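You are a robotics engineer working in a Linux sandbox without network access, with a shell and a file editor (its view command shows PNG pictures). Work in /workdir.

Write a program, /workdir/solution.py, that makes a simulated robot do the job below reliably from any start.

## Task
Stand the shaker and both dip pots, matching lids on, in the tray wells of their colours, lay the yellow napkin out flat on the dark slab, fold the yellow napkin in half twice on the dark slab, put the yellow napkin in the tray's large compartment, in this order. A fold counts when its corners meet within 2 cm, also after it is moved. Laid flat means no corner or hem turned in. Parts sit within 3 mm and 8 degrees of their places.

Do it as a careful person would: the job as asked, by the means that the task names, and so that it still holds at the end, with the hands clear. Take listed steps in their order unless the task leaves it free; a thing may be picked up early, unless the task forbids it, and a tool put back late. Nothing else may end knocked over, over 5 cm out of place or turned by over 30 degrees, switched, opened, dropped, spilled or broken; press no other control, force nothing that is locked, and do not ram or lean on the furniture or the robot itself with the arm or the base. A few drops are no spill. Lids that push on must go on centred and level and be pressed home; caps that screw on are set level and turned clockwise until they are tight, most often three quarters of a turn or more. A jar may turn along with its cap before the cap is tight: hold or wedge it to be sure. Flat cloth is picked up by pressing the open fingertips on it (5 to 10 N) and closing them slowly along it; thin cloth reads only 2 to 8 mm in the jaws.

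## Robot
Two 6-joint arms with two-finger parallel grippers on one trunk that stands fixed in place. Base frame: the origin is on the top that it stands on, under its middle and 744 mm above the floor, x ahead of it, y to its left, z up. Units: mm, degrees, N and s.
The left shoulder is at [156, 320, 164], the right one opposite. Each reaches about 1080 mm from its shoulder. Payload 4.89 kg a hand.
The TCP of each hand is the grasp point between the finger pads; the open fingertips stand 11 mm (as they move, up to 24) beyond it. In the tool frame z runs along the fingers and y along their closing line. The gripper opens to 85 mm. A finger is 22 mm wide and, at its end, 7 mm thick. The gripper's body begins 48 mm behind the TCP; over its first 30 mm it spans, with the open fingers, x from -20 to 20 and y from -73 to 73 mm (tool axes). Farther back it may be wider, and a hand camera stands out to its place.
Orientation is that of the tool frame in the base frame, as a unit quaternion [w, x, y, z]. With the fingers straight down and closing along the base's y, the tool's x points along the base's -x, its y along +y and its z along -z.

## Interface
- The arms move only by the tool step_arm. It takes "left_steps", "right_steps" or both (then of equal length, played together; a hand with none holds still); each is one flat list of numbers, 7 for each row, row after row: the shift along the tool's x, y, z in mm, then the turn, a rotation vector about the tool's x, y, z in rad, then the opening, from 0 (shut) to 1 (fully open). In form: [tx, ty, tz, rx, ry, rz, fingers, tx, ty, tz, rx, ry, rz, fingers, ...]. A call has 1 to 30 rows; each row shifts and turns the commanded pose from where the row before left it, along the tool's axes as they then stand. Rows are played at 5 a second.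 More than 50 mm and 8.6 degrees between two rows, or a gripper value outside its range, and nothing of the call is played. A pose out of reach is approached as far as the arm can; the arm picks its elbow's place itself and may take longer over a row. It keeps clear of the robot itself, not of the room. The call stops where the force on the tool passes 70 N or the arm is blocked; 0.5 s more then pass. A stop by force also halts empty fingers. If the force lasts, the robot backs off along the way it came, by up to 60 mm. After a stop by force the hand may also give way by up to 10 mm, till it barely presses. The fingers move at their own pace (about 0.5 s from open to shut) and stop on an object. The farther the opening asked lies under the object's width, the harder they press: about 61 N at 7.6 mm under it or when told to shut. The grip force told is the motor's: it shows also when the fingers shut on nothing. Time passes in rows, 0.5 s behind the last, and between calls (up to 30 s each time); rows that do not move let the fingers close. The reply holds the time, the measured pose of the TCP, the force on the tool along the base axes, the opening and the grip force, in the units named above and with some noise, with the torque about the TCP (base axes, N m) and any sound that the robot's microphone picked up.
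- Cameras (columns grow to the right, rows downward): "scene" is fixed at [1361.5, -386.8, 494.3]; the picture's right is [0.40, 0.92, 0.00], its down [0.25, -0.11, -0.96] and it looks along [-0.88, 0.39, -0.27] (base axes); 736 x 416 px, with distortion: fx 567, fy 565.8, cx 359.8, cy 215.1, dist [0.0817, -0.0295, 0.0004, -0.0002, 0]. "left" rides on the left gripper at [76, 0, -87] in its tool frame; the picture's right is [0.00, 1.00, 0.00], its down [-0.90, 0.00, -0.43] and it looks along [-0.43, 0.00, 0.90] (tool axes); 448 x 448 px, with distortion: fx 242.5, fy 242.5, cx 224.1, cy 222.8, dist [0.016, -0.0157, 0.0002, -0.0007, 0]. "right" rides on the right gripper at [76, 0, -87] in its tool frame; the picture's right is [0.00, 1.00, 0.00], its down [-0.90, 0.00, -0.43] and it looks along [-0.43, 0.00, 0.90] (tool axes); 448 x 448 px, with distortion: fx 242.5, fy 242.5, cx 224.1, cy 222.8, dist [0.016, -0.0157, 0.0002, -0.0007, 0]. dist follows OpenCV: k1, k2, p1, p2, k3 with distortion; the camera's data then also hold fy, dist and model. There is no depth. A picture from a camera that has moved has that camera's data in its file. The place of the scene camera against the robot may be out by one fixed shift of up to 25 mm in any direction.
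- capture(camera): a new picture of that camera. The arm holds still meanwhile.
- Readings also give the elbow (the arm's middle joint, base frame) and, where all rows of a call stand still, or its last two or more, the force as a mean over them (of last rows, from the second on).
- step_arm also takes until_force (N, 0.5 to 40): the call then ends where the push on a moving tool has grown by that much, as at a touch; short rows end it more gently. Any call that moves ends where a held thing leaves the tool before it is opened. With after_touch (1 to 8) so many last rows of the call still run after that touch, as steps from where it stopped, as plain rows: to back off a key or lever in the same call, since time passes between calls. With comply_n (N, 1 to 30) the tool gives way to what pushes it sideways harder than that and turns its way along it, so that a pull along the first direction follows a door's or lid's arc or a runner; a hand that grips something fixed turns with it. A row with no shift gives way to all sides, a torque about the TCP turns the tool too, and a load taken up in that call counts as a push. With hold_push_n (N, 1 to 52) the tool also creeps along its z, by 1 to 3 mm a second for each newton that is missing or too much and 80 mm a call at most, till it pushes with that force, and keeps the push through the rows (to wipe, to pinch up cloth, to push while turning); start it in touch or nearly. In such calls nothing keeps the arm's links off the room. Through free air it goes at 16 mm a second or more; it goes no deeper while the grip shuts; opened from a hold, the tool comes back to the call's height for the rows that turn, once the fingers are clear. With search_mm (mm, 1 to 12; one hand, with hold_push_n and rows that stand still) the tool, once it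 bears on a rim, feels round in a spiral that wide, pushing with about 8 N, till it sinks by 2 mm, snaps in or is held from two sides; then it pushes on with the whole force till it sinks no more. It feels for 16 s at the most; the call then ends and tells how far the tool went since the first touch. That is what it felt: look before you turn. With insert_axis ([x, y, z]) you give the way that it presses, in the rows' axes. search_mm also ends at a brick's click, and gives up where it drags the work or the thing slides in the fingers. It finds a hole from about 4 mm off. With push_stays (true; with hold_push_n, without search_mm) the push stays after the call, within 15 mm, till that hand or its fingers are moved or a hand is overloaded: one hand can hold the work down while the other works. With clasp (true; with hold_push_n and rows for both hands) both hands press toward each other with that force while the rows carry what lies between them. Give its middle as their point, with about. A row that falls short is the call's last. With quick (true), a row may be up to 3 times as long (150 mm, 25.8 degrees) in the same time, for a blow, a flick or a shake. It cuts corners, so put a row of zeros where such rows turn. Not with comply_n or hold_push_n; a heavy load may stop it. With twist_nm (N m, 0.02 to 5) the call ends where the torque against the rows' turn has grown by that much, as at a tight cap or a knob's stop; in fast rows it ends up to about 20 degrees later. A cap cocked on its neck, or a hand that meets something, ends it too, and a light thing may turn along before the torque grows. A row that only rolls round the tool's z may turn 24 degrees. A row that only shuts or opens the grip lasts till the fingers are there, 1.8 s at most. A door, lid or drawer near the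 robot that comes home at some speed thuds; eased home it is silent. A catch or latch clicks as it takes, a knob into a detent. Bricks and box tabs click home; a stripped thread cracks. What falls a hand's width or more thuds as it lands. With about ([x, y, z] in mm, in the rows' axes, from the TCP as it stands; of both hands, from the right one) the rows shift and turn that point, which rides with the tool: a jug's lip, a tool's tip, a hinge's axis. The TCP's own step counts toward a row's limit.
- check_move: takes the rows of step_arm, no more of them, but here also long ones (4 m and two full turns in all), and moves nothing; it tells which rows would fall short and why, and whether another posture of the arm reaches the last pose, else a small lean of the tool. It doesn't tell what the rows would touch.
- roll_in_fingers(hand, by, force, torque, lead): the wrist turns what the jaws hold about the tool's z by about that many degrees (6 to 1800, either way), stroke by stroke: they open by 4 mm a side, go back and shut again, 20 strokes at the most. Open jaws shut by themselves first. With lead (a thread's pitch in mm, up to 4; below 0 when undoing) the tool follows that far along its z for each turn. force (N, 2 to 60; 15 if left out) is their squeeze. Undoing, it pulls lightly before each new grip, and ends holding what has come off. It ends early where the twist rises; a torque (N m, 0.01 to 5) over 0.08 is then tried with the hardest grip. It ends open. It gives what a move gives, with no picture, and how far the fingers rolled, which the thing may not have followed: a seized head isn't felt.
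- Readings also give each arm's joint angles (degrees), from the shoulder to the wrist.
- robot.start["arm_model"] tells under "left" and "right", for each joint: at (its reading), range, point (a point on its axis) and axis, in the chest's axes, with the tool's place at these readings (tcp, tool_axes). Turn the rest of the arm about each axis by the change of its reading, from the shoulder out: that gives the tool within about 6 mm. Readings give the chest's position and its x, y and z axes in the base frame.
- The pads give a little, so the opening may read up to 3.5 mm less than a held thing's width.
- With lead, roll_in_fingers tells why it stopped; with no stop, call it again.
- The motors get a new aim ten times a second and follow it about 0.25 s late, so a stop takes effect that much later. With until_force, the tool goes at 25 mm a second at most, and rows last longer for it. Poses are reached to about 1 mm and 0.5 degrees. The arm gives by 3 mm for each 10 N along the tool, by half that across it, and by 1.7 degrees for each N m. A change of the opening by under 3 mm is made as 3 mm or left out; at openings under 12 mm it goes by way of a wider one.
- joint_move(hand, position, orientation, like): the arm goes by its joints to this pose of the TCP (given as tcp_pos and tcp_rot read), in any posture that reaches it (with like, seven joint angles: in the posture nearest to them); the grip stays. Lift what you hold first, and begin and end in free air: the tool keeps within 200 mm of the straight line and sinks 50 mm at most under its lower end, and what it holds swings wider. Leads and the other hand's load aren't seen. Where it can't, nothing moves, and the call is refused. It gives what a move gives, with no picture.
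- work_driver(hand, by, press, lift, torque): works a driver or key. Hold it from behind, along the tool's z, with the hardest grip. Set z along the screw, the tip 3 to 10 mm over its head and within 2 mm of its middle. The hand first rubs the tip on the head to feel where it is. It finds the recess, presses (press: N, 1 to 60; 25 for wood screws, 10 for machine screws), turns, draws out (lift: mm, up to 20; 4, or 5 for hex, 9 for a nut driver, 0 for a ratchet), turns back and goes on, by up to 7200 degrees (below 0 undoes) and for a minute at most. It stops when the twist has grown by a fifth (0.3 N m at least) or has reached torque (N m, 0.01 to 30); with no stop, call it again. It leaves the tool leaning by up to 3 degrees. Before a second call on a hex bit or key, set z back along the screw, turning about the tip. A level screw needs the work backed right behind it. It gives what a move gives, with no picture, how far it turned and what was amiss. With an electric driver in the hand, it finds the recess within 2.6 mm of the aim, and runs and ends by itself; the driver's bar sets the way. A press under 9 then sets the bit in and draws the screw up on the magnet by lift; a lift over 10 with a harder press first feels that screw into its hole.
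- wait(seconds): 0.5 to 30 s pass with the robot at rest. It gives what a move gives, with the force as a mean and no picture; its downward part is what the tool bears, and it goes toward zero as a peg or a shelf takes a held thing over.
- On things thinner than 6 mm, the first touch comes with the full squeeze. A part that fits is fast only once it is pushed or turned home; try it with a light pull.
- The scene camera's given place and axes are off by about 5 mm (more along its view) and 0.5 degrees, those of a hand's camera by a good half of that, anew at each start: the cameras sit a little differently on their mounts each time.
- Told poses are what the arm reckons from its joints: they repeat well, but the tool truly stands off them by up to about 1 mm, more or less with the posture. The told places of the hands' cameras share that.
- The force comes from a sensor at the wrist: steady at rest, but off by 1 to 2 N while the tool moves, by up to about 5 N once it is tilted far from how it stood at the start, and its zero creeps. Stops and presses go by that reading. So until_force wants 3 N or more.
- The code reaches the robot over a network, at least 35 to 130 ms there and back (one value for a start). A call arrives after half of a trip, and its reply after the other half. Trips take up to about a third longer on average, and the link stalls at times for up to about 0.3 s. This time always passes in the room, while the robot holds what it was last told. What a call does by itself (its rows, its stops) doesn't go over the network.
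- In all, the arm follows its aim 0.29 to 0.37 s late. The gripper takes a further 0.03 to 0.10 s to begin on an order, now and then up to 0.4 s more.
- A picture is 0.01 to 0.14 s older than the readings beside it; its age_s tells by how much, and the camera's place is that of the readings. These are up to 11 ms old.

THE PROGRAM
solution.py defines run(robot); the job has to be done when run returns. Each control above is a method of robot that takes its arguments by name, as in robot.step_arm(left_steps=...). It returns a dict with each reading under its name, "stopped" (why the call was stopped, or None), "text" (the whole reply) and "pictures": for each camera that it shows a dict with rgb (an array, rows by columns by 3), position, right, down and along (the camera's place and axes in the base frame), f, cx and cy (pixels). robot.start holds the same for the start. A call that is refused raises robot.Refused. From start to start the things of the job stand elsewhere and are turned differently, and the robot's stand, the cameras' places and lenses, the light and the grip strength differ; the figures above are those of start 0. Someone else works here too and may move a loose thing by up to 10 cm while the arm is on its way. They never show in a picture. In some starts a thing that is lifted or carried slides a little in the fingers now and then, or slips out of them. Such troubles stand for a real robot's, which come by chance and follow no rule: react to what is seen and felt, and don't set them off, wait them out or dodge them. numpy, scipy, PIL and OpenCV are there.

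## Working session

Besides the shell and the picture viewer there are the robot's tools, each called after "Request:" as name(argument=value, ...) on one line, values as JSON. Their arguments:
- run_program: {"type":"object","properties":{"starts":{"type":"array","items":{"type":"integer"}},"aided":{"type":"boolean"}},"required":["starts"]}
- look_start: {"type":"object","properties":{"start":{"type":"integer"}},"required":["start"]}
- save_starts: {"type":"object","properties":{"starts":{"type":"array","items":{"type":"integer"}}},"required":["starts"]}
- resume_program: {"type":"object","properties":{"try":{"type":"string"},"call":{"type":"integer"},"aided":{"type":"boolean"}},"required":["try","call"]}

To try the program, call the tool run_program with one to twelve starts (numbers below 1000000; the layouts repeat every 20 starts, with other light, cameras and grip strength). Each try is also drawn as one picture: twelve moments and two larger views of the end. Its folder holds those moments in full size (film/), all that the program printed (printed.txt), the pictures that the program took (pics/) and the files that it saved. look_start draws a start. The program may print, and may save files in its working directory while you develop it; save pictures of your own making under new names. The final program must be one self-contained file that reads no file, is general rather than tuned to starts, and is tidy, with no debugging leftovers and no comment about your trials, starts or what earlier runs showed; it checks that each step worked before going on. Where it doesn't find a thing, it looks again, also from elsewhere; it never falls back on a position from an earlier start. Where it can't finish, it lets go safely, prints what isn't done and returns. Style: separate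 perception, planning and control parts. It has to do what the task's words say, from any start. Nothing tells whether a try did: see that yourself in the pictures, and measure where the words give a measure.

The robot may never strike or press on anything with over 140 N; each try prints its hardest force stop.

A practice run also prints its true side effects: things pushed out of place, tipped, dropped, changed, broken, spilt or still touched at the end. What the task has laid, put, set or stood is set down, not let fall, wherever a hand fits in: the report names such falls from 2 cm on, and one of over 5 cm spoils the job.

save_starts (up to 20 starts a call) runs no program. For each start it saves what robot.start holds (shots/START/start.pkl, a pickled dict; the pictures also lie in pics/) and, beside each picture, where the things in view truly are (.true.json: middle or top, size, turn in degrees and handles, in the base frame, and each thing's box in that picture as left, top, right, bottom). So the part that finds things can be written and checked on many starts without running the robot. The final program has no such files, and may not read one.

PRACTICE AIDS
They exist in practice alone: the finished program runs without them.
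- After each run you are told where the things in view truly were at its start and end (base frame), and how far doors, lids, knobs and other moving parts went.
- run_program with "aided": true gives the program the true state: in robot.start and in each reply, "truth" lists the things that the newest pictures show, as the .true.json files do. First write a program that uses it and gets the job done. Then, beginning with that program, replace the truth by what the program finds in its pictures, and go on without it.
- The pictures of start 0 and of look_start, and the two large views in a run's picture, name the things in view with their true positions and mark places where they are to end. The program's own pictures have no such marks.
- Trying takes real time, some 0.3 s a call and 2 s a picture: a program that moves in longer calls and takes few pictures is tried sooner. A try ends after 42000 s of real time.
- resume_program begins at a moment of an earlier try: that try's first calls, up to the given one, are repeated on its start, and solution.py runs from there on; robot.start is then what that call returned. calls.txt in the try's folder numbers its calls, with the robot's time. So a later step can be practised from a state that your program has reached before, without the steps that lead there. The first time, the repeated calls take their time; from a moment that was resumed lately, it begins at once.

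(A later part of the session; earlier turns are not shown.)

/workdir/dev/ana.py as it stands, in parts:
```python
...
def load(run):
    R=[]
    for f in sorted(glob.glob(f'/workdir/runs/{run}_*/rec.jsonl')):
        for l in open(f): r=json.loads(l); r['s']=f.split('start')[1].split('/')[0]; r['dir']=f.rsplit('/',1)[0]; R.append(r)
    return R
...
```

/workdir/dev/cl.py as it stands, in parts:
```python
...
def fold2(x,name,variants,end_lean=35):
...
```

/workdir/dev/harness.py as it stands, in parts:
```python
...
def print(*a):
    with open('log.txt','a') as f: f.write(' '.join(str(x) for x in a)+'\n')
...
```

```bash
cd /workdir; python3 - <<'E'
import pickle,glob,json
T={}
for f in sorted(glob.glob('runs/029_start252/cap*.pk'))[:20]:
    c=pickle.load(open(f,'rb'))
    for k,v in c['truth'].items(): T.setdefault(k,[]).append(v.get('centre',v.get('top')))
for k,v in T.items(): print(k,v[0],v[-1] if v[0]!=v[-1] else '')
E
cat src/40_plan.py; sed -n 1,200p src/30_kin.py
```

```text
bamboo tasting tray [336.0, 546.0, 2.0] 
salsa pot [465.0, -173.0, 13.0] 
salsa pot lid [124.0, -119.0, 6.0] 
guacamole pot [268.0, -163.0, 13.0] 
guacamole pot lid [370.0, -119.0, 6.0] 
pepper shaker [114.0, -239.0, 22.0] 
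yellow napkin [297.0, 162.0, -2.0] [101.0, 152.0, 4.0]
dark slab [312.0, 144.0, -8.0] 
tray's large compartment [312.0, 583.0, -2.0] 


TRAVEL_HEIGHT = 125.0
GRIP_TILTS = (0, 15, 30, 45, 55)
GRIP_MARGIN = 24.0


def grip_line(thing, rot, level):
    """The poses by which a hand comes down on a thing: to look at it, over it, just clear of it and holding it."""
    shape, along = thing.shape, rot[:, 2]
    pad = thing.foot + (shape.tips + 11 * abs(rot[2, 0]) - 10 * along[2]) * UP
    hold = pad - (tip_reach(shape.width) - 10) * along
    near = hold + 26 * UP
    sight = rot @ unit([max(rot[2, 0] / along[2], -0.22), 0, 1])
    lens_on_foot = thing.foot - rot @ CAMERA_MOUNT
    look = lens_on_foot - sight * max(255 + shape.tips, (lens_on_foot[2] - level - TRAVEL_HEIGHT - 35) / sight[2])
    return [Pose(place, rot) for place in (look, near + 55 * unit(UP - along), near, hold)]


def view_cone(pose, target):
    """The space through which a hand's camera sees a place and its surroundings."""
    lens = pose.pos + pose.rot @ CAMERA_MOUNT
    centres = [lens + share * (target - lens) for share in (0.3, 0.55, 0.8)]
    return capsules([(centre, centre, 0.42 * np.linalg.norm(centre - lens)) for centre in centres])


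class Planner:
    """Chooses postures and paths that keep clear of the robot, the table, the wall and the things."""

    def __init__(self, site):
        self.site = site
        self.random = np.random.default_rng(0)
        self.unreached = {hand: [] for hand in HANDS}

    def room(self, hand, joints, opening=FULL_OPENING, other=None, travelling=False, things=None):
        """Room (mm) of postures to everything known, and to the other arm if its joint angles are given."""
        links = arm_shape(hand, np.nan_to_num(joints), opening)[1]
        moving = part(links, MOVING)
        lows = np.minimum(moving.starts[..., 2], moving.ends[..., 2]) - moving.radii - self.site.level
        rooms = [own_room(joints, links),
                 lows[..., 1:].min(-1) - TRAVEL_HEIGHT if travelling else 4 * (lows[..., :-2].min(-1) - 12)]
        if self.site.wall is not None:
            normal, distance = self.site.wall
            rooms.append(distance - 15 - (np.maximum(moving.starts @ normal, moving.ends @ normal) + moving.radii).max(-1))
        if other is not None:
            rooms.append(mutual_room(links, arm_shape(OTHER[hand], np.nan_to_num(other), opening)[1]))
        if things is not None:
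            rooms.append(2 * gap(moving, things))
        rooms += [np.where(self.effort(joints, posture) < 14, -1, np.inf) for posture in self.unreached[hand] if not travelling]
        return np.nan_to_num(np.min(np.broadcast_arrays(*rooms), axis=0), nan=-999.0)

    @staticmethod
    def effort(start, goal):
        return np.linalg.norm((goal - start) * [1, 1, 1, 0.6, 0.6, 0.4], axis=-1)

    def route(self, hand, start, goal, other):
        """Postures that lead from start to goal, straight or by way of others; None if there is no way."""
        least = min(self.room(hand, np.array([start, goal]), other=other, travelling=True).min() - 2, 5)

        def clear(a, b):
            steps = np.linspace(a, b, int(abs(b - a).max() / 2.5) + 2)
            return self.room(hand, steps, other=other, travelling=True).min() >= least

        if clear(start, goal):
            return [start, goal]
        spread = self.random.uniform(0.3, 1.5, (600, 1)) * [25, 20, 30, 20, 10, 50]
        ways = start + self.random.uniform(0, 1, (600, 6)) * (goal - start) + self.random.normal(0, spread)
        places = arm_shape(hand, ways)[0].pos
        ways = ways[(self.room(hand, ways, other=other, travelling=True) > 10)
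                    & (places[:, 0] > 0) & (abs(places[:, 1]) < 780) & (places[:, 2] < 650)]
        ways = ways[np.argsort(self.effort(start, ways) + self.effort(ways, goal))][:120]
        firsts, lasts = [], []
        for way in ways:
            first, last = clear(start, way), clear(way, goal)
            if first and last:
                return [start, way, goal]
            firsts += [way] * int(first)
            lasts += [way] * int(last)
        return next(([start, a, b, goal] for a, b in itertools.product(firsts[:15], lasts[:15]) if clear(a, b)), None)

    def rests(self, hand, roll=0.0):
        """Raised postures in which an arm can wait."""
        rests = np.array([[swing, lift, bend, lift + bend, 90, roll] for swing in range(-90, 21, 15)
                          for lift, bend in ((-15, 100), (0, 80), (15, 50))], float)
        return rests[self.room(hand, rests, travelling=True) > 5]

    def room_from_resting(self, hand, work):
        """The room that the other arm can leave to each row of postures by waiting in the right place."""
        links = arm_shape(hand, np.nan_to_num(work))[1]
        return np.max([mutual_room(links, arm_shape(OTHER[hand], rest)[1]).min(-1) for rest in self.rests(OTHER[hand])], axis=0)

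    def best_rest(self, hand, joints, work, cone):
        """Where an arm waits while the other takes the postures `work`, and perhaps looks through a cone."""
        rests = np.vstack([joints, self.rests(hand, joints[5])])
        rooms = mutual_room(arm_shape(OTHER[hand], work)[1], arm_shape(hand, rests[:, None])[1])
        worth = np.minimum(rooms, 60).mean(-1) + 4 * np.minimum(rooms.min(-1), 30)
        if cone is not None:
            worth += 0.5 * np.minimum(gap(part(arm_shape(hand, rests)[1], OUTER), cone), 20)
        return rests[np.argmax(worth - 0.1 * self.effort(joints, rests))]

    def view_pose(self, hand, target, distance, joints, rots, sight):
        """The handiest pose from which a hand's camera sees a place, with no part of its arm or the trunk between.

        `sight` is the angle between the fingers and the line of sight.
        """
        lenses = target - distance * rots @ turn([0, 1, 0], -sight) @ UP
        poses = Pose(lenses - rots @ CAMERA_MOUNT, rots)
        postures = arm_joints(hand, poses)
        ray = capsules([(lenses, target + 0 * lenses, 25)])
        arm = part(arm_shape(hand, np.nan_to_num(postures))[1], ARM)
        rooms = np.min([self.room(hand, postures), self.room(hand, postures, travelling=True),
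                        self.room_from_resting(hand, postures[:, None]), gap(ray, arm), gap(ray, TRUNK)], axis=0)
        if rooms.max() < 3:
            return None
        worth = np.minimum(rooms, 25) - 0.15 * self.effort(joints, np.nan_to_num(postures))
        best = np.argmax(np.where(rooms < 3, -np.inf, worth))
        return Pose(poses.pos[best], rots[best])

    def best_grip(self, hand, thing, tilt, joints):
        """The best way to hold a thing where it stands with a given tilt: its worth, orientation and posture."""
        lines = [grip_line(thing, tool_rot(yaw, tilt), self.site.level) for yaw in range(0, 360, 10)]
        postures = arm_joints(hand, stack([stack(line) for line in lines]))
        others = self.site.obstacles(apart_from=thing)
        rooms = self.room(hand, postures, thing.shape.width + GRIP_MARGIN, things=others).min(-1)
        usable = rooms > 1
        if usable.any():
            rooms[usable] = np.minimum(rooms[usable], self.room_from_resting(hand, postures[usable]))
        worth = np.where(rooms > 1, np.minimum(rooms, 24) - 0.3 * tilt - 0.03 * self.effort(joints, postures[:, 0]), -np.inf)
        best = worth.argmax()
        return worth[best], lines[best][0].rot, postures[best, 0]

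    def transfer(self, thing, foot, joints):
        """The hand, of those in `joints`, and its two orientations that best bring a thing to a place; None if none can."""
        best, most = None, -np.inf
        for tilt, hand in itertools.product(GRIP_TILTS, joints):
            if most > 2 * (24 - 0.3 * tilt):
                break
            taking, take_rot, posture = self.best_grip(hand, thing, tilt, joints[hand])
            if np.isfinite(taking):
                putting, put_rot, _ = self.best_grip(hand, thing._replace(foot=foot), tilt, posture)
                if taking + putting > most:
                    best, most = (hand, take_rot, put_rot), taking + putting
        return best
# ======================================================================================
# Planning: the arms
# ======================================================================================

SHOULDER = np.array([60.0, -420.0, 164.0])  # of the right arm; the left arm is its mirror image
MIRROR = {"right": np.array([1.0, 1.0, 1.0]), "left": np.array([1.0, -1.0, 1.0])}
UPPER_ARM, FOREARM, WRIST_DROP, WRIST_SIDE, ARM_SIDE, HAND_LENGTH = 425.0, 392.0, 100.0, 127.0, 134.0, 242.0
JOINT_RANGE = np.array([[-170, 170], [-95, 112], [2, 164], [-66, 273], [-170, 170], [-175, 175]], float)
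CAMERA_MOUNT = np.array([76.0, 0.0, -87.0])
TRUNK = capsules([((0, 0, 0), (0, 0, 40), 50), ((-80, 0, 95), (55, 0, 95), 27), ((-80, 0, 102), (-80, 0, 102), 32),
                  ((-5, 0, 100), (-170, 0, 800), 18)])
STAND, MOVING, OUTER, ARM, WRIST, HAND, FINGERS = np.s_[:3, 2:, 4:, :8, 5:8, 8:, 12:]


def arm_joints(hand, pose):
    """Joint angles for poses of the TCP (elbow up); NaN where out of reach."""
    mirror = MIRROR[hand]
    x_tool, z_tool = pose.rot[..., 0] * mirror, pose.rot[..., 2] * mirror
    wrist = pose.pos * mirror - HAND_LENGTH * z_tool - SHOULDER
    with np.errstate(invalid="ignore", divide="ignore"):
        q1 = np.arctan2(wrist[..., 1], wrist[..., 0]) - np.arcsin(ARM_SIDE / np.hypot(wrist[..., 0], wrist[..., 1]))
        out = np.stack([np.cos(q1), np.sin(q1), 0 * q1], -1)
        side = np.cross(UP, out)
        drop = unit(np.cross(z_tool, side))
        fore_end = wrist - WRIST_DROP * drop
        r, z = dot(fore_end, out), fore_end[..., 2]
        q3 = np.arccos((r * r + z * z - UPPER_ARM ** 2 - FOREARM ** 2) / (2 * UPPER_ARM * FOREARM))
    q2 = np.arctan2(r, z) - np.arctan2(FOREARM * np.sin(q3), UPPER_ARM + FOREARM * np.cos(q3))
    q4 = q2 + q3 + np.pi - (np.arctan2(dot(drop, out), drop[..., 2]) + np.pi / 2) % (2 * np.pi)
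    q5 = np.arccos(np.clip(dot(z_tool, side), -1, 1))
    q6 = np.arctan2(dot(x_tool, np.cross(drop, z_tool)), -dot(x_tool, drop))
    return np.degrees(np.stack([wrap(q1, 2 * np.pi), q2, q3, q4, q5, q6], -1))


def arm_shape(hand, joints, opening=FULL_OPENING):
    """The TCP's pose and the arm's links, from its base to the fingers, for sets of joint angles."""
    q1, q2, q3, q4, q5, q6 = np.moveaxis(np.radians(joints), -1, 0)[..., None]
    out = np.concatenate([np.cos(q1), np.sin(q1), 0 * q1], -1)
    side = np.cross(UP, out)
    upper, fore, drop = (np.sin(a) * out + np.cos(a) * UP for a in (q2, q2 + q3, q2 + q3 + np.pi / 2 - q4))
    z_tool = np.cos(q5) * side + np.sin(q5) * np.cross(side, drop)
    x_tool = np.sin(q6) * np.cross(drop, z_tool) - np.cos(q6) * drop
    y_tool = np.cross(z_tool, x_tool)
    shoulder = SHOULDER + 0 * out
    elbow = shoulder + UPPER_ARM * upper
    fore_end = elbow + FOREARM * fore + (ARM_SIDE - WRIST_SIDE) * side
    wrist = fore_end + WRIST_DROP * drop + WRIST_SIDE * side
    tcp = wrist + HAND_LENGTH * z_tool
    knuckle, tip = (28 + 0.28 * opening) * y_tool, (opening / 2 + 2) * y_tool
    camera, box = tcp + 76 * x_tool - 95 * z_tool, tcp - 55 * x_tool - 95 * z_tool
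    tips = tcp + (tip_reach(opening) - 11) * z_tool
    links = capsules([
        (shoulder - 164 * UP, shoulder + 10 * UP, 72),
        (shoulder + 38 * side, shoulder + 158 * side, 60),
        (shoulder + 138 * side, shoulder + 138 * side + 400 * upper, 50),
        (elbow + 27 * side, elbow + 147 * side, 55),
        (elbow + 7 * side, fore_end, 38),
        (fore_end - 20 * side, fore_end + 120 * side, 40),
        (wrist - 110 * drop, wrist + 10 * drop, 40),
        (wrist - 20 * z_tool, tcp - 142 * z_tool, 40),
        (tcp - 142 * z_tool, tcp - 110 * z_tool, 38),
        (camera, camera, 28),
        (box, box, 25),
        (tcp - 55 * z_tool - knuckle, tcp - 55 * z_tool + knuckle, 22),
        (tips + tip, tcp - 35 * z_tool + tip + 12 * y_tool, 12),
        (tips - tip, tcp - 35 * z_tool - tip - 12 * y_tool, 12)])
    mirror = MIRROR[hand]
    x_tool, z_tool = x_tool * mirror, z_tool * mirror
    pose = Pose(tcp * mirror, np.stack([x_tool, np.cross(z_tool, x_tool), z_tool], -1))
    return pose, Capsules(links.starts * mirror, links.ends * mirror, links.radii)


def own_room(joints, links):
    """How much room (mm) postures leave to the arm itself, the trunk, the joints' ends and singular postures."""
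    lift, bend, pitch = np.moveaxis(np.radians(joints[..., 1:4]), -1, 0)
    wrist_reach = UPPER_ARM * np.sin(lift) + FOREARM * np.sin(lift + bend) + WRIST_DROP * np.cos(lift + bend - pitch)
    return np.min([gap(part(links, WRIST), part(links, STAND)) - 30, stand_room(links, links),
                   gap(part(links, np.s_[2:12]), TRUNK) - 14, gap(part(links, FINGERS), TRUNK) - 6,
                   4 * np.minimum(joints - JOINT_RANGE[:, 0], JOINT_RANGE[:, 1] - joints).min(-1) - 12,
                   4 * (joints[..., 2] - 16), 4 * (65 - abs(joints[..., 4] - 90)), wrist_reach - 90], axis=0)


def stand_room(links, stand_links):
    """A hand's room to an arm's stand, round which the robot keeps a wide berth."""
    return (gap(part(links, HAND), part(stand_links, STAND)) - 24) / 2


def mutual_room(links, other_links):
    """How much room the two arms leave to each other."""
    return np.min([gap(part(links, ARM), other_links) - 15, gap(links, part(other_links, ARM)) - 15,
                   stand_room(links, other_links), gap(part(links, HAND), part(other_links, HAND)) - 4], axis=0)
```

View /workdir/runs/029_start252/film/07_164s.png

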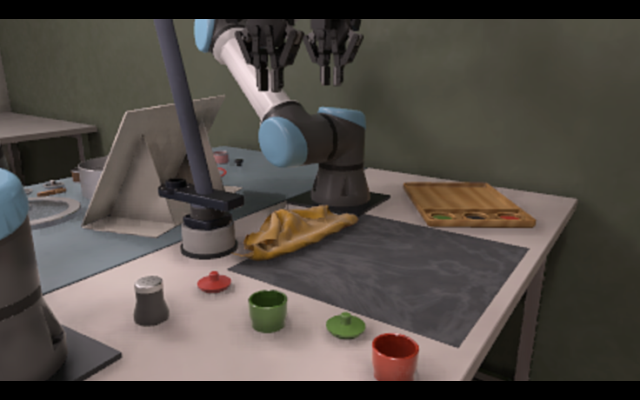

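```bash
cd /workdir
cat src/00_head.py | sed -n 12,148p; cat src/20_napkin.py src/55_eyes.py
```

```text
import numpy as np
from scipy import ndimage, optimize
from scipy.spatial.transform import Rotation

HANDS = ("left", "right")
OTHER = {"left": "right", "right": "left"}
UP = np.array([0.0, 0.0, 1.0])
FULL_OPENING = 85.0


class Trouble(Exception):
    """A step did not work out."""


class NoWay(Trouble):
    """An arm has no clear way to a pose."""


# ======================================================================================
# Geometry
# ======================================================================================

Pose = namedtuple("Pose", "pos rot")
Capsules = namedtuple("Capsules", "starts ends radii")


def first(findings):
    """The first finding that isn't None, else None."""
    return next((finding for finding in findings if finding is not None), None)


def unit(v):
    v = np.asarray(v, float)
    return v / (np.linalg.norm(v, axis=-1, keepdims=True) + 1e-12)


def dot(a, b):
    return (a * b).sum(-1)


def span(a, b):
    """Level distance between two places."""
    return float(np.hypot(a[0] - b[0], a[1] - b[1]))


def at_height(xy, z):
    return np.array([xy[0], xy[1], z], float)


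def heading(degrees):
    return np.array([np.cos(np.radians(degrees)), np.sin(np.radians(degrees))])


def bearing(v):
    return float(np.degrees(np.arctan2(v[1], v[0])))


def left_of(v):
    return np.array([-v[1], v[0]])


def wrap(degrees, period=360.0):
    return (degrees + period / 2) % period - period / 2


def ramp(value, low, high):
    return np.clip((value - low) / (high - low), 0, 1)


def turn(axis, degrees):
    return Rotation.from_rotvec(np.radians(degrees) * unit(axis)).as_matrix()


def angle_between(rot_a, rot_b):
    return float(np.degrees(Rotation.from_matrix(rot_a.T @ rot_b).magnitude()))


def tool_rot(yaw=0.0, tilt=0.0):
    """Fingers down, closing across the heading `yaw`; `tilt` leans the hand toward that heading."""
    return turn(UP, yaw) @ np.diag([-1.0, 1.0, -1.0]) @ turn([0, 1, 0], tilt)


def leaned(rot, toward, degrees):
    """The orientation `rot` with the back of the hand leaned toward a level direction."""
    return turn([-toward[1], toward[0], 0.0], degrees) @ rot


def between(a, b, t):
    swing = Rotation.from_matrix(a.rot.T @ b.rot).as_rotvec()
    return Pose(a.pos + (b.pos - a.pos) * t, a.rot @ Rotation.from_rotvec(swing * t).as_matrix())


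def shifted(pose, by):
    return Pose(pose.pos + np.asarray(by, float), pose.rot)


def stack(poses):
    return Pose(np.array([pose.pos for pose in poses]), np.array([pose.rot for pose in poses]))


def segment_distance(a0, a1, b0, b1):
    """Shortest distance between two line segments; works on arrays of them."""
    da, db, r = a1 - a0, b1 - b0, a0 - b0
    aa, bb, ab = dot(da, da) + 1e-9, dot(db, db) + 1e-9, dot(da, db)
    ar, br = dot(da, r), dot(db, r)
    s = np.clip((ab * br - ar * bb) / (aa * bb - ab * ab + 1e-9), 0, 1)
    t = np.clip((ab * s + br) / bb, 0, 1)
    s = np.clip((ab * t - ar) / aa, 0, 1)
    return np.linalg.norm(r + da * s[..., None] - db * t[..., None], axis=-1)


def capsules(items):
    """Capsules from a list of (end, end, radius); the ends may be arrays of places."""
    starts, ends, radii = zip(*items)
    return Capsules(np.stack(starts, -2).astype(float), np.stack(ends, -2).astype(float), np.array(radii, float))


def part(shapes, which):
    return Capsules(shapes.starts[..., which, :], shapes.ends[..., which, :], shapes.radii[which])


def joined(*shapes):
    return Capsules(*(np.concatenate(field) for field in zip(*shapes)))


def gap(a, b):
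    """Smallest gap between two sets of capsules."""
    distances = segment_distance(a.starts[..., :, None, :], a.ends[..., :, None, :],
                                 b.starts[..., None, :, :], b.ends[..., None, :, :])
    return (distances - a.radii[:, None] - b.radii).min((-2, -1))


def tip_reach(opening):
    """How far the fingertips stand beyond the TCP at an opening."""
    return float(np.interp(opening, [0, 12, 30, 43.3, 55.4, 68.5, 85.3], [23.7, 23.9, 23.3, 22, 19.7, 16.3, 10.5]))




# ======================================================================================
# Perception: the napkin
# ======================================================================================

# A straight stretch of the outline, with the cloth on its left; `square` tells at which ends it makes a right angle.
Edge = namedtuple("Edge", "start end square")


def fit_line(points):
    """A place on the line through points, and its direction from the first of them toward the last."""
    direction, place = cv2.fitLine(points.astype(np.float32), cv2.DIST_L1, 0, 0.01, 0.01).reshape(2, 2).astype(float)
    return place, direction * np.copysign(1, direction @ (points[-1] - points[0]))


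def find_napkin(views, grid, on_wood):
    """The napkin on a grid of 1 mm, if the views show all of it. `on_wood` marks where the ground is yellowish too."""
    colours = np.array([cv2.GaussianBlur(view.colours(grid), (5, 5), 1.0) for view in views])
    seen = np.isfinite(colours).all(-1)
    colours = np.take_along_axis(np.nan_to_num(colours), seen.argmax(0)[None, ..., None], axis=0)[0]
    red, green, blue = np.moveaxis(tone(colours), -1, 0)
    gold = (green - blue) * (red - green > -0.04) * (red - green < 0.8 * (green - blue))
    full = np.sort(gold, axis=None)[-9000]
    cloth = np.uint8(gold > full * np.where(on_wood, 0.76, 0.5))
    cloth = cv2.morphologyEx(cv2.morphologyEx(cloth, cv2.MORPH_OPEN, disc(3)), cv2.MORPH_CLOSE, disc(5))
    outlines = cv2.findContours(cloth, cv2.RETR_EXTERNAL, cv2.CHAIN_APPROX_NONE)[0]
    if full < 0.55 or not outlines:
        return None
    cells = tuple(max(outlines, key=cv2.contourArea)[:, 0, ::-1].T)
    napkin = Napkin(grid[cells][:, :2])
    return napkin if napkin.area > 8000 and ndimage.binary_erosion(seen.any(0), iterations=3)[cells].all() else None


class Napkin:
    """The napkin as its outline, which runs counterclockwise, shows it from above."""

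    def __init__(self, outline):
        self.outline = outline
        self.contour = outline.astype(np.float32)
        moments = cv2.moments(self.contour[:, None])
        self.area = moments["m00"]
        self.centre = np.array([moments["m10"], moments["m01"]]) / self.area

    def depth(self, place):
        """How far a place lies inside the outline."""
        return cv2.pointPolygonTest(self.contour, (float(place[0]), float(place[1])), True)

    def chord(self, place, direction):
        """How far the cloth reaches back (below 0) and ahead from a place along a direction."""
        offsets = self.outline - place
        sides = offsets @ left_of(direction) > 0
        crossings = offsets[sides != np.roll(sides, 1)] @ direction
        if self.depth(place) < 1:
            return np.zeros(2)
        return np.array([crossings[crossings < 0].max(), crossings[crossings > 0].min()])

    def edges(self, band):
        """The straight stretches of the outline, cut to where a band of this depth along them is all cloth."""
        bends = cv2.approxPolyDP(self.contour, 8, True)[:, 0]
        marks = sorted(np.linalg.norm(self.outline - bend, axis=1).argmin() for bend in bends)
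        for begin, end in zip(marks, marks[1:] + [marks[0] + len(self.outline)]):
            points = self.outline.take(range(begin + 8, end - 8), axis=0, mode="wrap")
            if len(points) > 50:
                place, along = fit_line(points)
                rim, shallow, middle, deep = (self.chord(place + depth * left_of(along), along) for depth in (6, 25, band, 85))
                back, ahead = max(rim[0], shallow[0], middle[0]), min(rim[1], shallow[1], middle[1])
                square = (abs(deep - shallow) < 14) & (abs(middle - shallow) < 12) & (abs(rim - shallow) < 25)
                yield Edge(place + back * along, place + ahead * along, square)

    def corners(self):
        """The corners of the four-sided figure that the outline follows best."""
        corners = cv2.boxPoints(cv2.minAreaRect(self.contour)).astype(float)
        for reach in (40, 14, 7):
            lines = []
            for start, end in zip(corners, np.roll(corners, -1, axis=0)):
                along, offsets = unit(end - start), self.outline - (start + end) / 2
                near = (abs(offsets @ along) < 0.4 * span(start, end)) & (abs(offsets @ left_of(along)) < reach)
                place, along = fit_line(self.outline[near]) if near.sum() > 30 else (start, along)
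                lines.append([*left_of(along), -left_of(along) @ place])
            crossings = np.cross(np.roll(lines, 1, axis=0), lines)
            corners = crossings[:, :2] / crossings[:, 2:]
        return corners

    def box(self, yaw):
        """The smallest rectangle round the outline: its middle, its axis nearest to a heading, its length that way, its width."""
        centre, sides, angle = cv2.minAreaRect(self.contour)
        axis = yaw + wrap(angle - yaw, 90)
        return (np.array(centre), axis, *(sides if abs(wrap(axis - angle, 180)) < 45 else sides[::-1]))

    def is_flat(self):
        """Whether it shows as a full square, with no corner or hem turned in."""
        corners = self.corners()
        sides = np.linalg.norm(corners - np.roll(corners, 1, axis=0), axis=1)
        return (sides.min() > max(0.94 * sides.max(), 260) and min(map(self.depth, corners)) > -12.5
                and self.area > 0.905 * max(self.box(0)[2:]) ** 2)

    def tip(self):
        """The place on the outline that sticks out farthest."""
        return self.outline[np.linalg.norm(self.outline - self.centre, axis=1).argmax()]


class Eyes:
    """Takes the hand cameras to where they are needed, and keeps the site up to date with what they show."""

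    CALIBRATION_VIEWS = ((-90, 400, 17), (0, 430, 40), (90, 400, 17), (180, 330, 5))  # yaw, distance, tilt
    THINGS = (("red", "pot"), ("green", "pot"), ("red", "lid"), ("green", "lid"), ("grey", "shaker"))

    def __init__(self, arms):
        self.arms, self.planner, self.site = arms, arms.planner, arms.planner.site
        self.mounts = {hand: np.zeros(6) for hand in HANDS}
        self.whites = {hand: 1.0 for hand in HANDS}
        self.overviews = []

    def view(self, hand):
        own, other = (arm_shape(side, self.arms.joints(side))[1] for side in (hand, OTHER[hand]))
        return View(self.arms.picture(hand), self.mounts[hand], self.whites[hand], joined(part(own, ARM), other, TRUNK))

    def aim_at(self, target, distance, hands=None, yaws=range(0, 360, 20), tilts=(17, 32, 2), sight=17):
        """Brings a camera to look at a place, from above if it can. Returns its hand, or None."""
        hands = hands or (HANDS if target[1] > 150 else HANDS[::-1])
        for tilt, hand, _ in itertools.product(tilts, hands, range(2)):
            rots = np.array([tool_rot(yaw, tilt) for yaw in yaws])
            pose = self.planner.view_pose(hand, np.asarray(target, float), distance, self.arms.joints(hand), rots, sight)
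            if pose is not None:
                try:
                    self.arms.travel({hand: pose}, cone=view_cone(pose, target))
                    return hand
                except NoWay:
                    continue
        return None

    def look(self, target, distance, **how):
        """A view of a place, in a list that is empty if no camera gets there."""
        hand = self.aim_at(target, distance, **how)
        return [self.view(hand)] if hand else []

    def _assume_wall(self, normal):
        """Till the table's end has been seen, the room is taken to end where the left arm does."""
        links = arm_shape("left", self.arms.joints("left"))[1]
        self.site.wall = normal, (np.maximum(links.starts @ normal, links.ends @ normal) + links.radii).max() + 18

    def find_bearings(self):
        """Finds the slab, and by its edges the table's height and how the cameras truly sit."""
        self._assume_wall(np.array([0.0, 1.0, 0.0]))
        slab = first(find_slab(view) for side in (-40, 140, -200) for view in self.look((320, side, 0), 520))
        if slab is None:
            raise Trouble("the dark slab isn't to be seen")
        self._assume_wall(slab.axes()[:, 1])
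        pictures = [(hand, self.arms.picture(hand)) for hand in HANDS[::-1] for yaw, distance, tilt in self.CALIBRATION_VIEWS
                    if self.aim_at(slab.centre, distance, [hand], MIRROR[hand][1] * (yaw + np.arange(-40, 41, 20)), (tilt, 17))]
        self.site.slab, self.mounts = calibrate(pictures, slab)
        self.site.level = self.site.slab.centre[2]
        for hand in HANDS:
            views = [View(picture, self.mounts[hand]) for side, picture in pictures if side == hand]
            self.whites[hand] = table_white(views, self.site.slab) if views else 1.0

    def survey(self):
        """Looks over the whole table, each time from other places, and finds its end."""
        slab, self.overviews = self.site.slab, []
        for ahead, left in ((0, 430), (-200, 130), (20, -130), (-200, -350), (60, -450)):
            target = slab.centre + slab.axes() @ at_height((ahead, left) + self.planner.random.uniform(-30, 30, 2), 0)
            self.overviews += self.look(target, 500)
        self.site.wall = find_wall(self.overviews, slab) or self.site.wall

    def take_stock(self):
        """Finds the tray and all things anew, and makes sure of each from close by."""
        self.survey()
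        site, grid = self.site, self.site.grid()
        pattern = site.tray or tray_from_wells(site.level * UP, at_height((2 * WELL_PITCH, 0), site.level), 90)
        guess = find_tray(self.overviews, grid, pattern, ["well", "pot", "lid"] if site.tray else ["well"])
        tray = guess and first(measure_tray(view, guess) for view in self.look(guess.wells["grey"].foot, 290))
        if tray is None:
            raise Trouble("the tray isn't to be seen")
        site.tray, site.things = tray, {key: in_place(tray, key) for key in site.seated}
        for key in self.THINGS:
            if key not in site.seated:
                guesses = likely_things(self.overviews, grid, site.free_room(grid) < 20, *key, tray.scale)
                guesses = [guess._replace(foot=site.ground(guess.foot)) for guess in guesses] + [in_place(tray, key)]
                found = first(measure_thing(view, guess) for guess in guesses for view in self.look(guess.circle(), 270))
                if found:
                    site.things[key] = found

    def see_napkin(self, place, reach):
        """The napkin from above, which is thought to lie within a reach of a place; else it is sought farther."""
        site, views = self.site, []
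        squarely = site.slab.yaw + np.add.outer((0, 90, 180, 270), (-15, 0, 15)).ravel()
        for distance, off in ((max(2.35 * reach, 280), 0), (520, 0), (520, 130), (520, 130), (520, 200)):
            target = site.ground(place[:2] + off * heading(self.planner.random.uniform(0, 360)))
            views += (self.look(target, distance, yaws=squarely, tilts=(8, 20), sight=8)
                      or self.look(target, distance, tilts=(8, 20, 32), sight=8))
            grid = level_grid(place, 600, 1.0, site.ground(place)[2] + 3)
            napkin = views and find_napkin(views, grid, site.on_tray(grid))
            if napkin:
                return napkin
        raise Trouble("the napkin isn't to be seen")
```

```bash
cd /workdir; cat src/10_view.py; grep -n "^class \|^def \|    def " src/15_things.py; sed -n '/^class Site/,$p' src/15_things.py
```

```text
# ======================================================================================
# Perception: pictures
# ======================================================================================

class Camera:
    """The geometry of a picture. `mount` corrects the camera's place (mm) and axes (degrees), along its own axes."""

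    def __init__(self, picture, mount=(0.0,) * 6):
        axes = np.stack([picture["right"], picture["down"], picture["along"]], -1).astype(float)
        self.origin = np.asarray(picture["position"], float) + axes @ mount[:3]
        self.axes = axes @ Rotation.from_rotvec(np.radians(mount[3:])).as_matrix()
        self.focal = np.array([picture["f"], picture.get("fy", picture["f"])], float)
        self.centre = np.array([picture["cx"], picture["cy"]], float)
        self.distortion = np.array(picture.get("dist", np.zeros(5)), float)

    def pixels(self, places):
        x, y, z = np.moveaxis((places - self.origin) @ self.axes, -1, 0)
        x, y = x / np.maximum(z, 1e-3), y / np.maximum(z, 1e-3)
        k1, k2, p1, p2, k3 = self.distortion
        r2 = np.minimum(x * x + y * y, 2.2)
        gain = 1 + r2 * (k1 + r2 * (k2 + r2 * k3)) + 2 * np.clip(p1 * y + p2 * x, -0.1, 0.1)
        return np.stack([x * gain + p2 * r2, y * gain + p1 * r2], -1) * self.focal + self.centre

    def on_level(self, pixels, z):
        """The places at a height that pixels look at."""
        lens = np.array([[self.focal[0], 0, self.centre[0]], [0, self.focal[1], self.centre[1]], [0, 0, 1]])
        flat = cv2.undistortPoints(np.reshape(pixels, (-1, 1, 2)).astype(float), lens, self.distortion)[:, 0]
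        rays = np.c_[flat, np.ones(len(flat))] @ self.axes.T
        return self.origin + rays * ((z - self.origin[2]) / np.minimum(rays[:, 2:], -1e-3))

    def pixel_size(self, place):
        return np.linalg.norm(place - self.origin) / self.focal[0]


class View(Camera):
    """A hand camera's picture, balanced by the colour `white`, with the open gripper and `robot_parts` blanked."""

    def __init__(self, picture, mount=(0.0,) * 6, white=1.0, robot_parts=None):
        super().__init__(picture, mount)
        self.rgb = (np.asarray(picture["rgb"]) / white).astype(np.float32)
        pixels = np.stack(np.indices(self.rgb.shape[:2])[::-1], -1)
        x, y = np.moveaxis((pixels - self.centre) / self.focal, -1, 0)
        self.rgb[y > np.interp(abs(x), [0.27, 0.3, 0.55, 0.8], [0.58, 0.1, 0.1, 0.3])] = np.nan
        if robot_parts is not None:
            coarse = pixels[2::4, 2::4]
            ends = self.on_level(coarse, 50.0)
            gaps = gap(capsules([(self.origin + 0 * ends, ends, 3)]), robot_parts).reshape(coarse.shape[:2])
            self.rgb[cv2.resize(gaps, self.rgb.shape[1::-1]) < 0] = np.nan

    def colours(self, places):
        """The colours seen at a two-dimensional array of places; NaN where they aren't shown."""
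        pixels = np.clip(self.pixels(places), -9, 9999).astype(np.float32)
        return cv2.remap(self.rgb, pixels, None, cv2.INTER_LINEAR, borderValue=(np.nan,) * 3)


def level_grid(centre, half, step, z):
    """Places on a level grid: x grows with the rows and y with the columns."""
    xs, ys = (np.arange(-reach, reach + step / 2, step) for reach in np.broadcast_to(half, 2))
    return np.stack([*np.meshgrid(centre[0] + xs, centre[1] + ys, indexing="ij"), np.full((len(xs), len(ys)), z)], -1)


def tone(colours):
    """Colours on a scale on which a step doesn't depend on the light."""
    return np.log(colours + 8.0)


def tint(colours, name):
    """How surely (0 to 1) colours are of the named kind."""
    tones = tone(colours)
    warm, gold = tones[..., 0] - tones[..., 1], tones[..., 1] - tones[..., 2]
    red = ramp(warm - 0.8 * np.maximum(gold, 0), 0.08, 0.25)
    if name == "red":
        return red
    if name == "green":
        return ramp(-warm, 0.05, 0.15) * ramp(gold, 0.03, 0.16)
    if name == "grey":
        return ramp(np.hypot(warm, gold), 0.3, 0.15)
    return ramp(gold, 0.12, 0.25) * ramp(warm, 0.0, 0.06) * (1 - red)


def edge_points(view, places, outward, reach, brighter_outside=False):
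    """The sharpest step in colour along each line through `places`, and how strong it is."""
    pixel = view.pixel_size(places.mean(0))
    offsets = np.arange(-reach - 2 * pixel, reach + 2 * pixel, pixel / 4)
    seen = view.colours(places[:, None] + outward[:, None] * offsets[:, None]) + 8.0
    slopes = ndimage.gaussian_filter1d(seen, 3, axis=1, order=1, mode="nearest") / seen.mean(1, keepdims=True)
    steps = np.nan_to_num(slopes.mean(-1) if brighter_outside else np.linalg.norm(slopes, axis=-1))[:, 8:-8]
    best = steps.argmax(1)
    return places + outward * offsets[8 + best, None], 4 * steps.max(1) * (best > 0) * (best < steps.shape[1] - 1)


# ======================================================================================
# Perception: the slab, the table and the cameras' mounts
# ======================================================================================

class Square(namedtuple("Square", "centre yaw half")):
    """A level square."""

    def axes(self):
        return turn(UP, self.yaw)

    def beyond(self, places):
        """How far places lie outside the square; below 0 inside."""
        return abs((places[..., :2] - self.centre[:2]) @ self.axes()[:2, :2]).max(-1) - self.half

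    def outline(self, per_side):
        outward = np.repeat([at_height(heading(self.yaw + 90 * side), 0) for side in range(4)], per_side, axis=0)
        along = np.tile(np.linspace(-0.93, 0.93, per_side), 4)[:, None] * np.cross(UP, outward)
        return self.centre + self.half * (outward + along), outward


def find_slab(view):
    """The dark square on the light table, roughly; None if the view doesn't show it."""
    centres = level_grid((330, 0), (220, 320), 10, 0.0).reshape(-1, 1, 3)
    best, least = None, 0.22
    for yaw in range(-45, 45, 3):
        rim, outward = Square(np.zeros(3), yaw, 210.0).outline(10)
        steps = tone(view.colours(centres + rim + 11 * outward)) - tone(view.colours(centres + rim - 11 * outward))
        scores = np.clip(np.nan_to_num(steps[..., 0]), -0.2, 0.6).mean(1)
        if scores.max() > least:
            best, least = Square(centres[scores.argmax(), 0], yaw, 210.0), scores.max()
    return best


def calibrate(pictures, slab):
    """The slab and the hand cameras' mounts that bring its edges together in all (hand, picture) pairs."""
    def unpack(values):
        return Square(values[:3], values[3], values[4]), dict(zip(HANDS, values[5:].reshape(2, 6)))

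    def misses(values):
        slab, mounts = unpack(values)
        off_edge = [slab.beyond(Camera(picture, mounts[hand]).on_level(pixels, slab.centre[2]))
                    for (hand, picture), pixels in zip(pictures, edges) if len(pixels)]
        return np.concatenate([*off_edge, values[2:3] / 8, values[5:] / np.tile([2, 2, 6, 0.3, 0.3, 0.3], 2)])

    values = np.array([*slab.centre, slab.yaw, slab.half, *np.zeros(12)])
    for reach, slack in ((22, 3.0), (8, 1.0), (4, 0.5)):
        slab, mounts = unpack(values)
        edges = []
        for hand, picture in pictures:
            view = View(picture, mounts[hand])
            points, strengths = edge_points(view, *slab.outline(40), reach, brighter_outside=True)
            edges.append(view.pixels(points[strengths > 0.1]))
        values = optimize.least_squares(misses, values, loss="cauchy", f_scale=slack, x_scale="jac").x
    return unpack(values)


def table_white(views, slab):
    """The colour of the table beside the slab, by which a camera's pictures are balanced."""
    rim, outward = slab.outline(40)
    seen = np.vstack([view.colours((rim + 8 * outward)[None])[0][edge_points(view, rim, outward, 4, True)[1] > 0.1]
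                      for view in views])
    return np.nanmedian(seen / seen.mean(-1, keepdims=True), axis=0)


def find_wall(views, slab):
    """The table's left end, beyond which no arm may go, as (normal, distance); None if the views don't show it."""
    ahead, left = slab.axes().T[:2]
    reaches = np.arange(slab.half + 60, 1000, 3.0)
    places = slab.centre + reaches[:, None, None] * left + np.linspace(-slab.half, slab.half, 40)[:, None] * ahead
    drops = np.array([(tone(view.colours(places - 7 * left)) - tone(view.colours(places + 7 * left))).min(-1)
                      for view in views])
    scores = np.clip(np.nan_to_num(np.fmax.reduce(drops)), 0, 0.45).mean(1)
    ends = np.flatnonzero(scores > 0.33)
    return (left, left @ slab.centre + reaches[ends[-1]] - 12) if len(ends) else None
23:class Thing(namedtuple("Thing", "colour kind foot scale")):
27:    def key(self):
31:    def shape(self):
34:    def circle(self):
37:    def seat(self):
41:def spokes(count):
45:def roundness(colours, radii):
61:def disc(radius):
65:def disc_mean(values, radius):
69:def circle_scores(views, grid, radius, colour, sizes=(0.97, 1.03)):
81:def dark_body_scores(views, grid, radius):
94:def peaks(scores, grid, apart, count):
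104:def centre_of_rings(view, centre, radius):
116:def likely_things(views, grid, barred, colour, kind, scale):
126:def measure_thing(view, thing, reach=14.0):
137:def kind_by_rim(view, centre, radius, colour):
145:def find_tray(views, grid, pattern, kinds):
150:    def places_of(colour):
167:def tray_from_wells(red, green, side):
175:def in_place(tray, key):
181:def holder_of(tray, key):
187:def pile_at(tray, colour):
192:def measure_tray(view, tray):
201:class Site:
204:    def __init__(self):
212:    def grid(self):
216:    def ground(self, place):
221:    def on_tray(self, places):
226:    def obstacles(self, apart_from=None):
233:    def free_room(self, places):
240:def bare_spots(view, site):
class Site:
    """What is known of the table and the things on it."""

    def __init__(self):
        self.level = 0.0
        self.slab = None
        self.wall = None
        self.tray = None
        self.things = {}
        self.seated = []

    def grid(self):
        """The part of the table's level that the arms can work on."""
        return level_grid((250, 0), (430, 760), 2.5, self.level)

    def ground(self, place):
        """The place on the table, or on the tray's floor, under a place."""
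        compartment = self.tray.compartment
        return at_height(place, compartment.centre[2] if compartment.beyond(place) < 0 else self.level)

    def on_tray(self, places):
        compartment = self.tray.compartment
        wells = compartment._replace(centre=(compartment.centre + self.tray.wells["grey"].foot) / 2)
        return np.minimum(compartment.beyond(places), wells.beyond(places) - 10) < 14

    def obstacles(self, apart_from=None):
        """The things as capsules, leaving out one of them and what it stands on."""
        things = [thing for thing in self.things.values()
                  if apart_from is None or thing.key != apart_from.key and span(thing.foot, apart_from.foot) > 15]
        return capsules([(thing.foot, thing.foot + (thing.shape.height - 0.7 * thing.shape.girth) * UP, thing.shape.girth)
                         for thing in things]) if things else None

    def free_room(self, places):
        """How far places on the table lie from the robot's feet, the wells and the things."""
        discs = [(np.zeros(2), 50), *((SHOULDER * mirror, 75) for mirror in MIRROR.values()),
                 *((thing.foot, thing.shape.girth) for thing in [*self.tray.wells.values(), *self.things.values()])]
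        return np.min([np.linalg.norm(places[..., :2] - centre[:2], axis=-1) - radius for centre, radius in discs], axis=0)


def bare_spots(view, site):
    """Places on the slab with nothing near them, the freest first."""
    grid = level_grid(site.slab.centre, 1.45 * site.slab.half, 4.0, site.level)
    bare = (tint(view.colours(grid), "grey") > 0.5) & (site.slab.beyond(grid) < 25)
    room = np.minimum(4.0 * ndimage.distance_transform_edt(bare), site.free_room(grid))
    return [place for place, free in peaks(room, grid, 70, 5) if free > 45]
```

```bash
cd /workdir; cat dev/naps.py | head -30; ls shots | tr '\n' ' '; python3 - <<'E'
import sys; sys.path.insert(0,'dev')
import glob,cv2,numpy as np
ims=[]
for s in range(20):
    f=glob.glob('shots/%d/pics/*scene.png'%s)[0]; im=cv2.resize(cv2.imread(f),None,fx=.55,fy=.55,interpolation=cv2.INTER_AREA); cv2.putText(im,str(s),(3,14),0,.5,(0,255,255)); ims.append(im)
cv2.imwrite('/tmp/m.png',np.vstack([np.hstack(ims[i:i+4]) for i in range(0,20,4)]))
E
```

```text
"""python3 dev/naps.py RUN [scale] [tag regex] [starts]: rectified pictures of the tagged captures -> /tmp/m.png"""
from t_meas import *
def tagged(d,pat='.'):
    s,C,view=state(d,G)
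    for c in C:
        if c['tag'] and re.search(pat,c['tag']): yield s,c,view(c)
def shot(s,c,v,sc,half=None):
    T=c['truth']['yellow napkin']; half=half or (230 if c['tag'][0]=='s' else 190 if c['tag'][:2]=='f1' else 135); step=half/230/sc
    grid=level_grid(s.centre if half==230 else T['centre'],half,step,s.centre[2]+3+6*(c['tag']=='in')); im=np.nan_to_num(v.colours(grid)); im=(im*215/np.percentile(im[...,0],97)).clip(0,255).astype(np.uint8)
    for k,p in enumerate(T['own_corners']): cv2.circle(im,tuple(int(round(x/step)) for x in (np.array(p)[:2]-grid[0,0,:2])[::-1]),2,[(255,0,0),(0,0,255),(0,255,0),(255,0,255)][k],-1)
    return im
if __name__=='__main__':
    a=sys.argv+[None]*4; sc=float(a[2] or .3); ims=[]
    for d in sorted(glob.glob('runs/%s_*'%a[1])):
        if a[4] and not re.search(a[4],d.split('start')[1]): continue
        ims+=[label(shot(s,c,v,sc),d.split('start')[1][-3:]+' '+c['tag']) for s,c,v in tagged(d,a[3] or '.')]
    mont(ims,int(1700//ims[0].shape[1]))
0 1 10 11 12 13 14 15 16 17 18 19 2 3 4 5 6 7 8 9 
```

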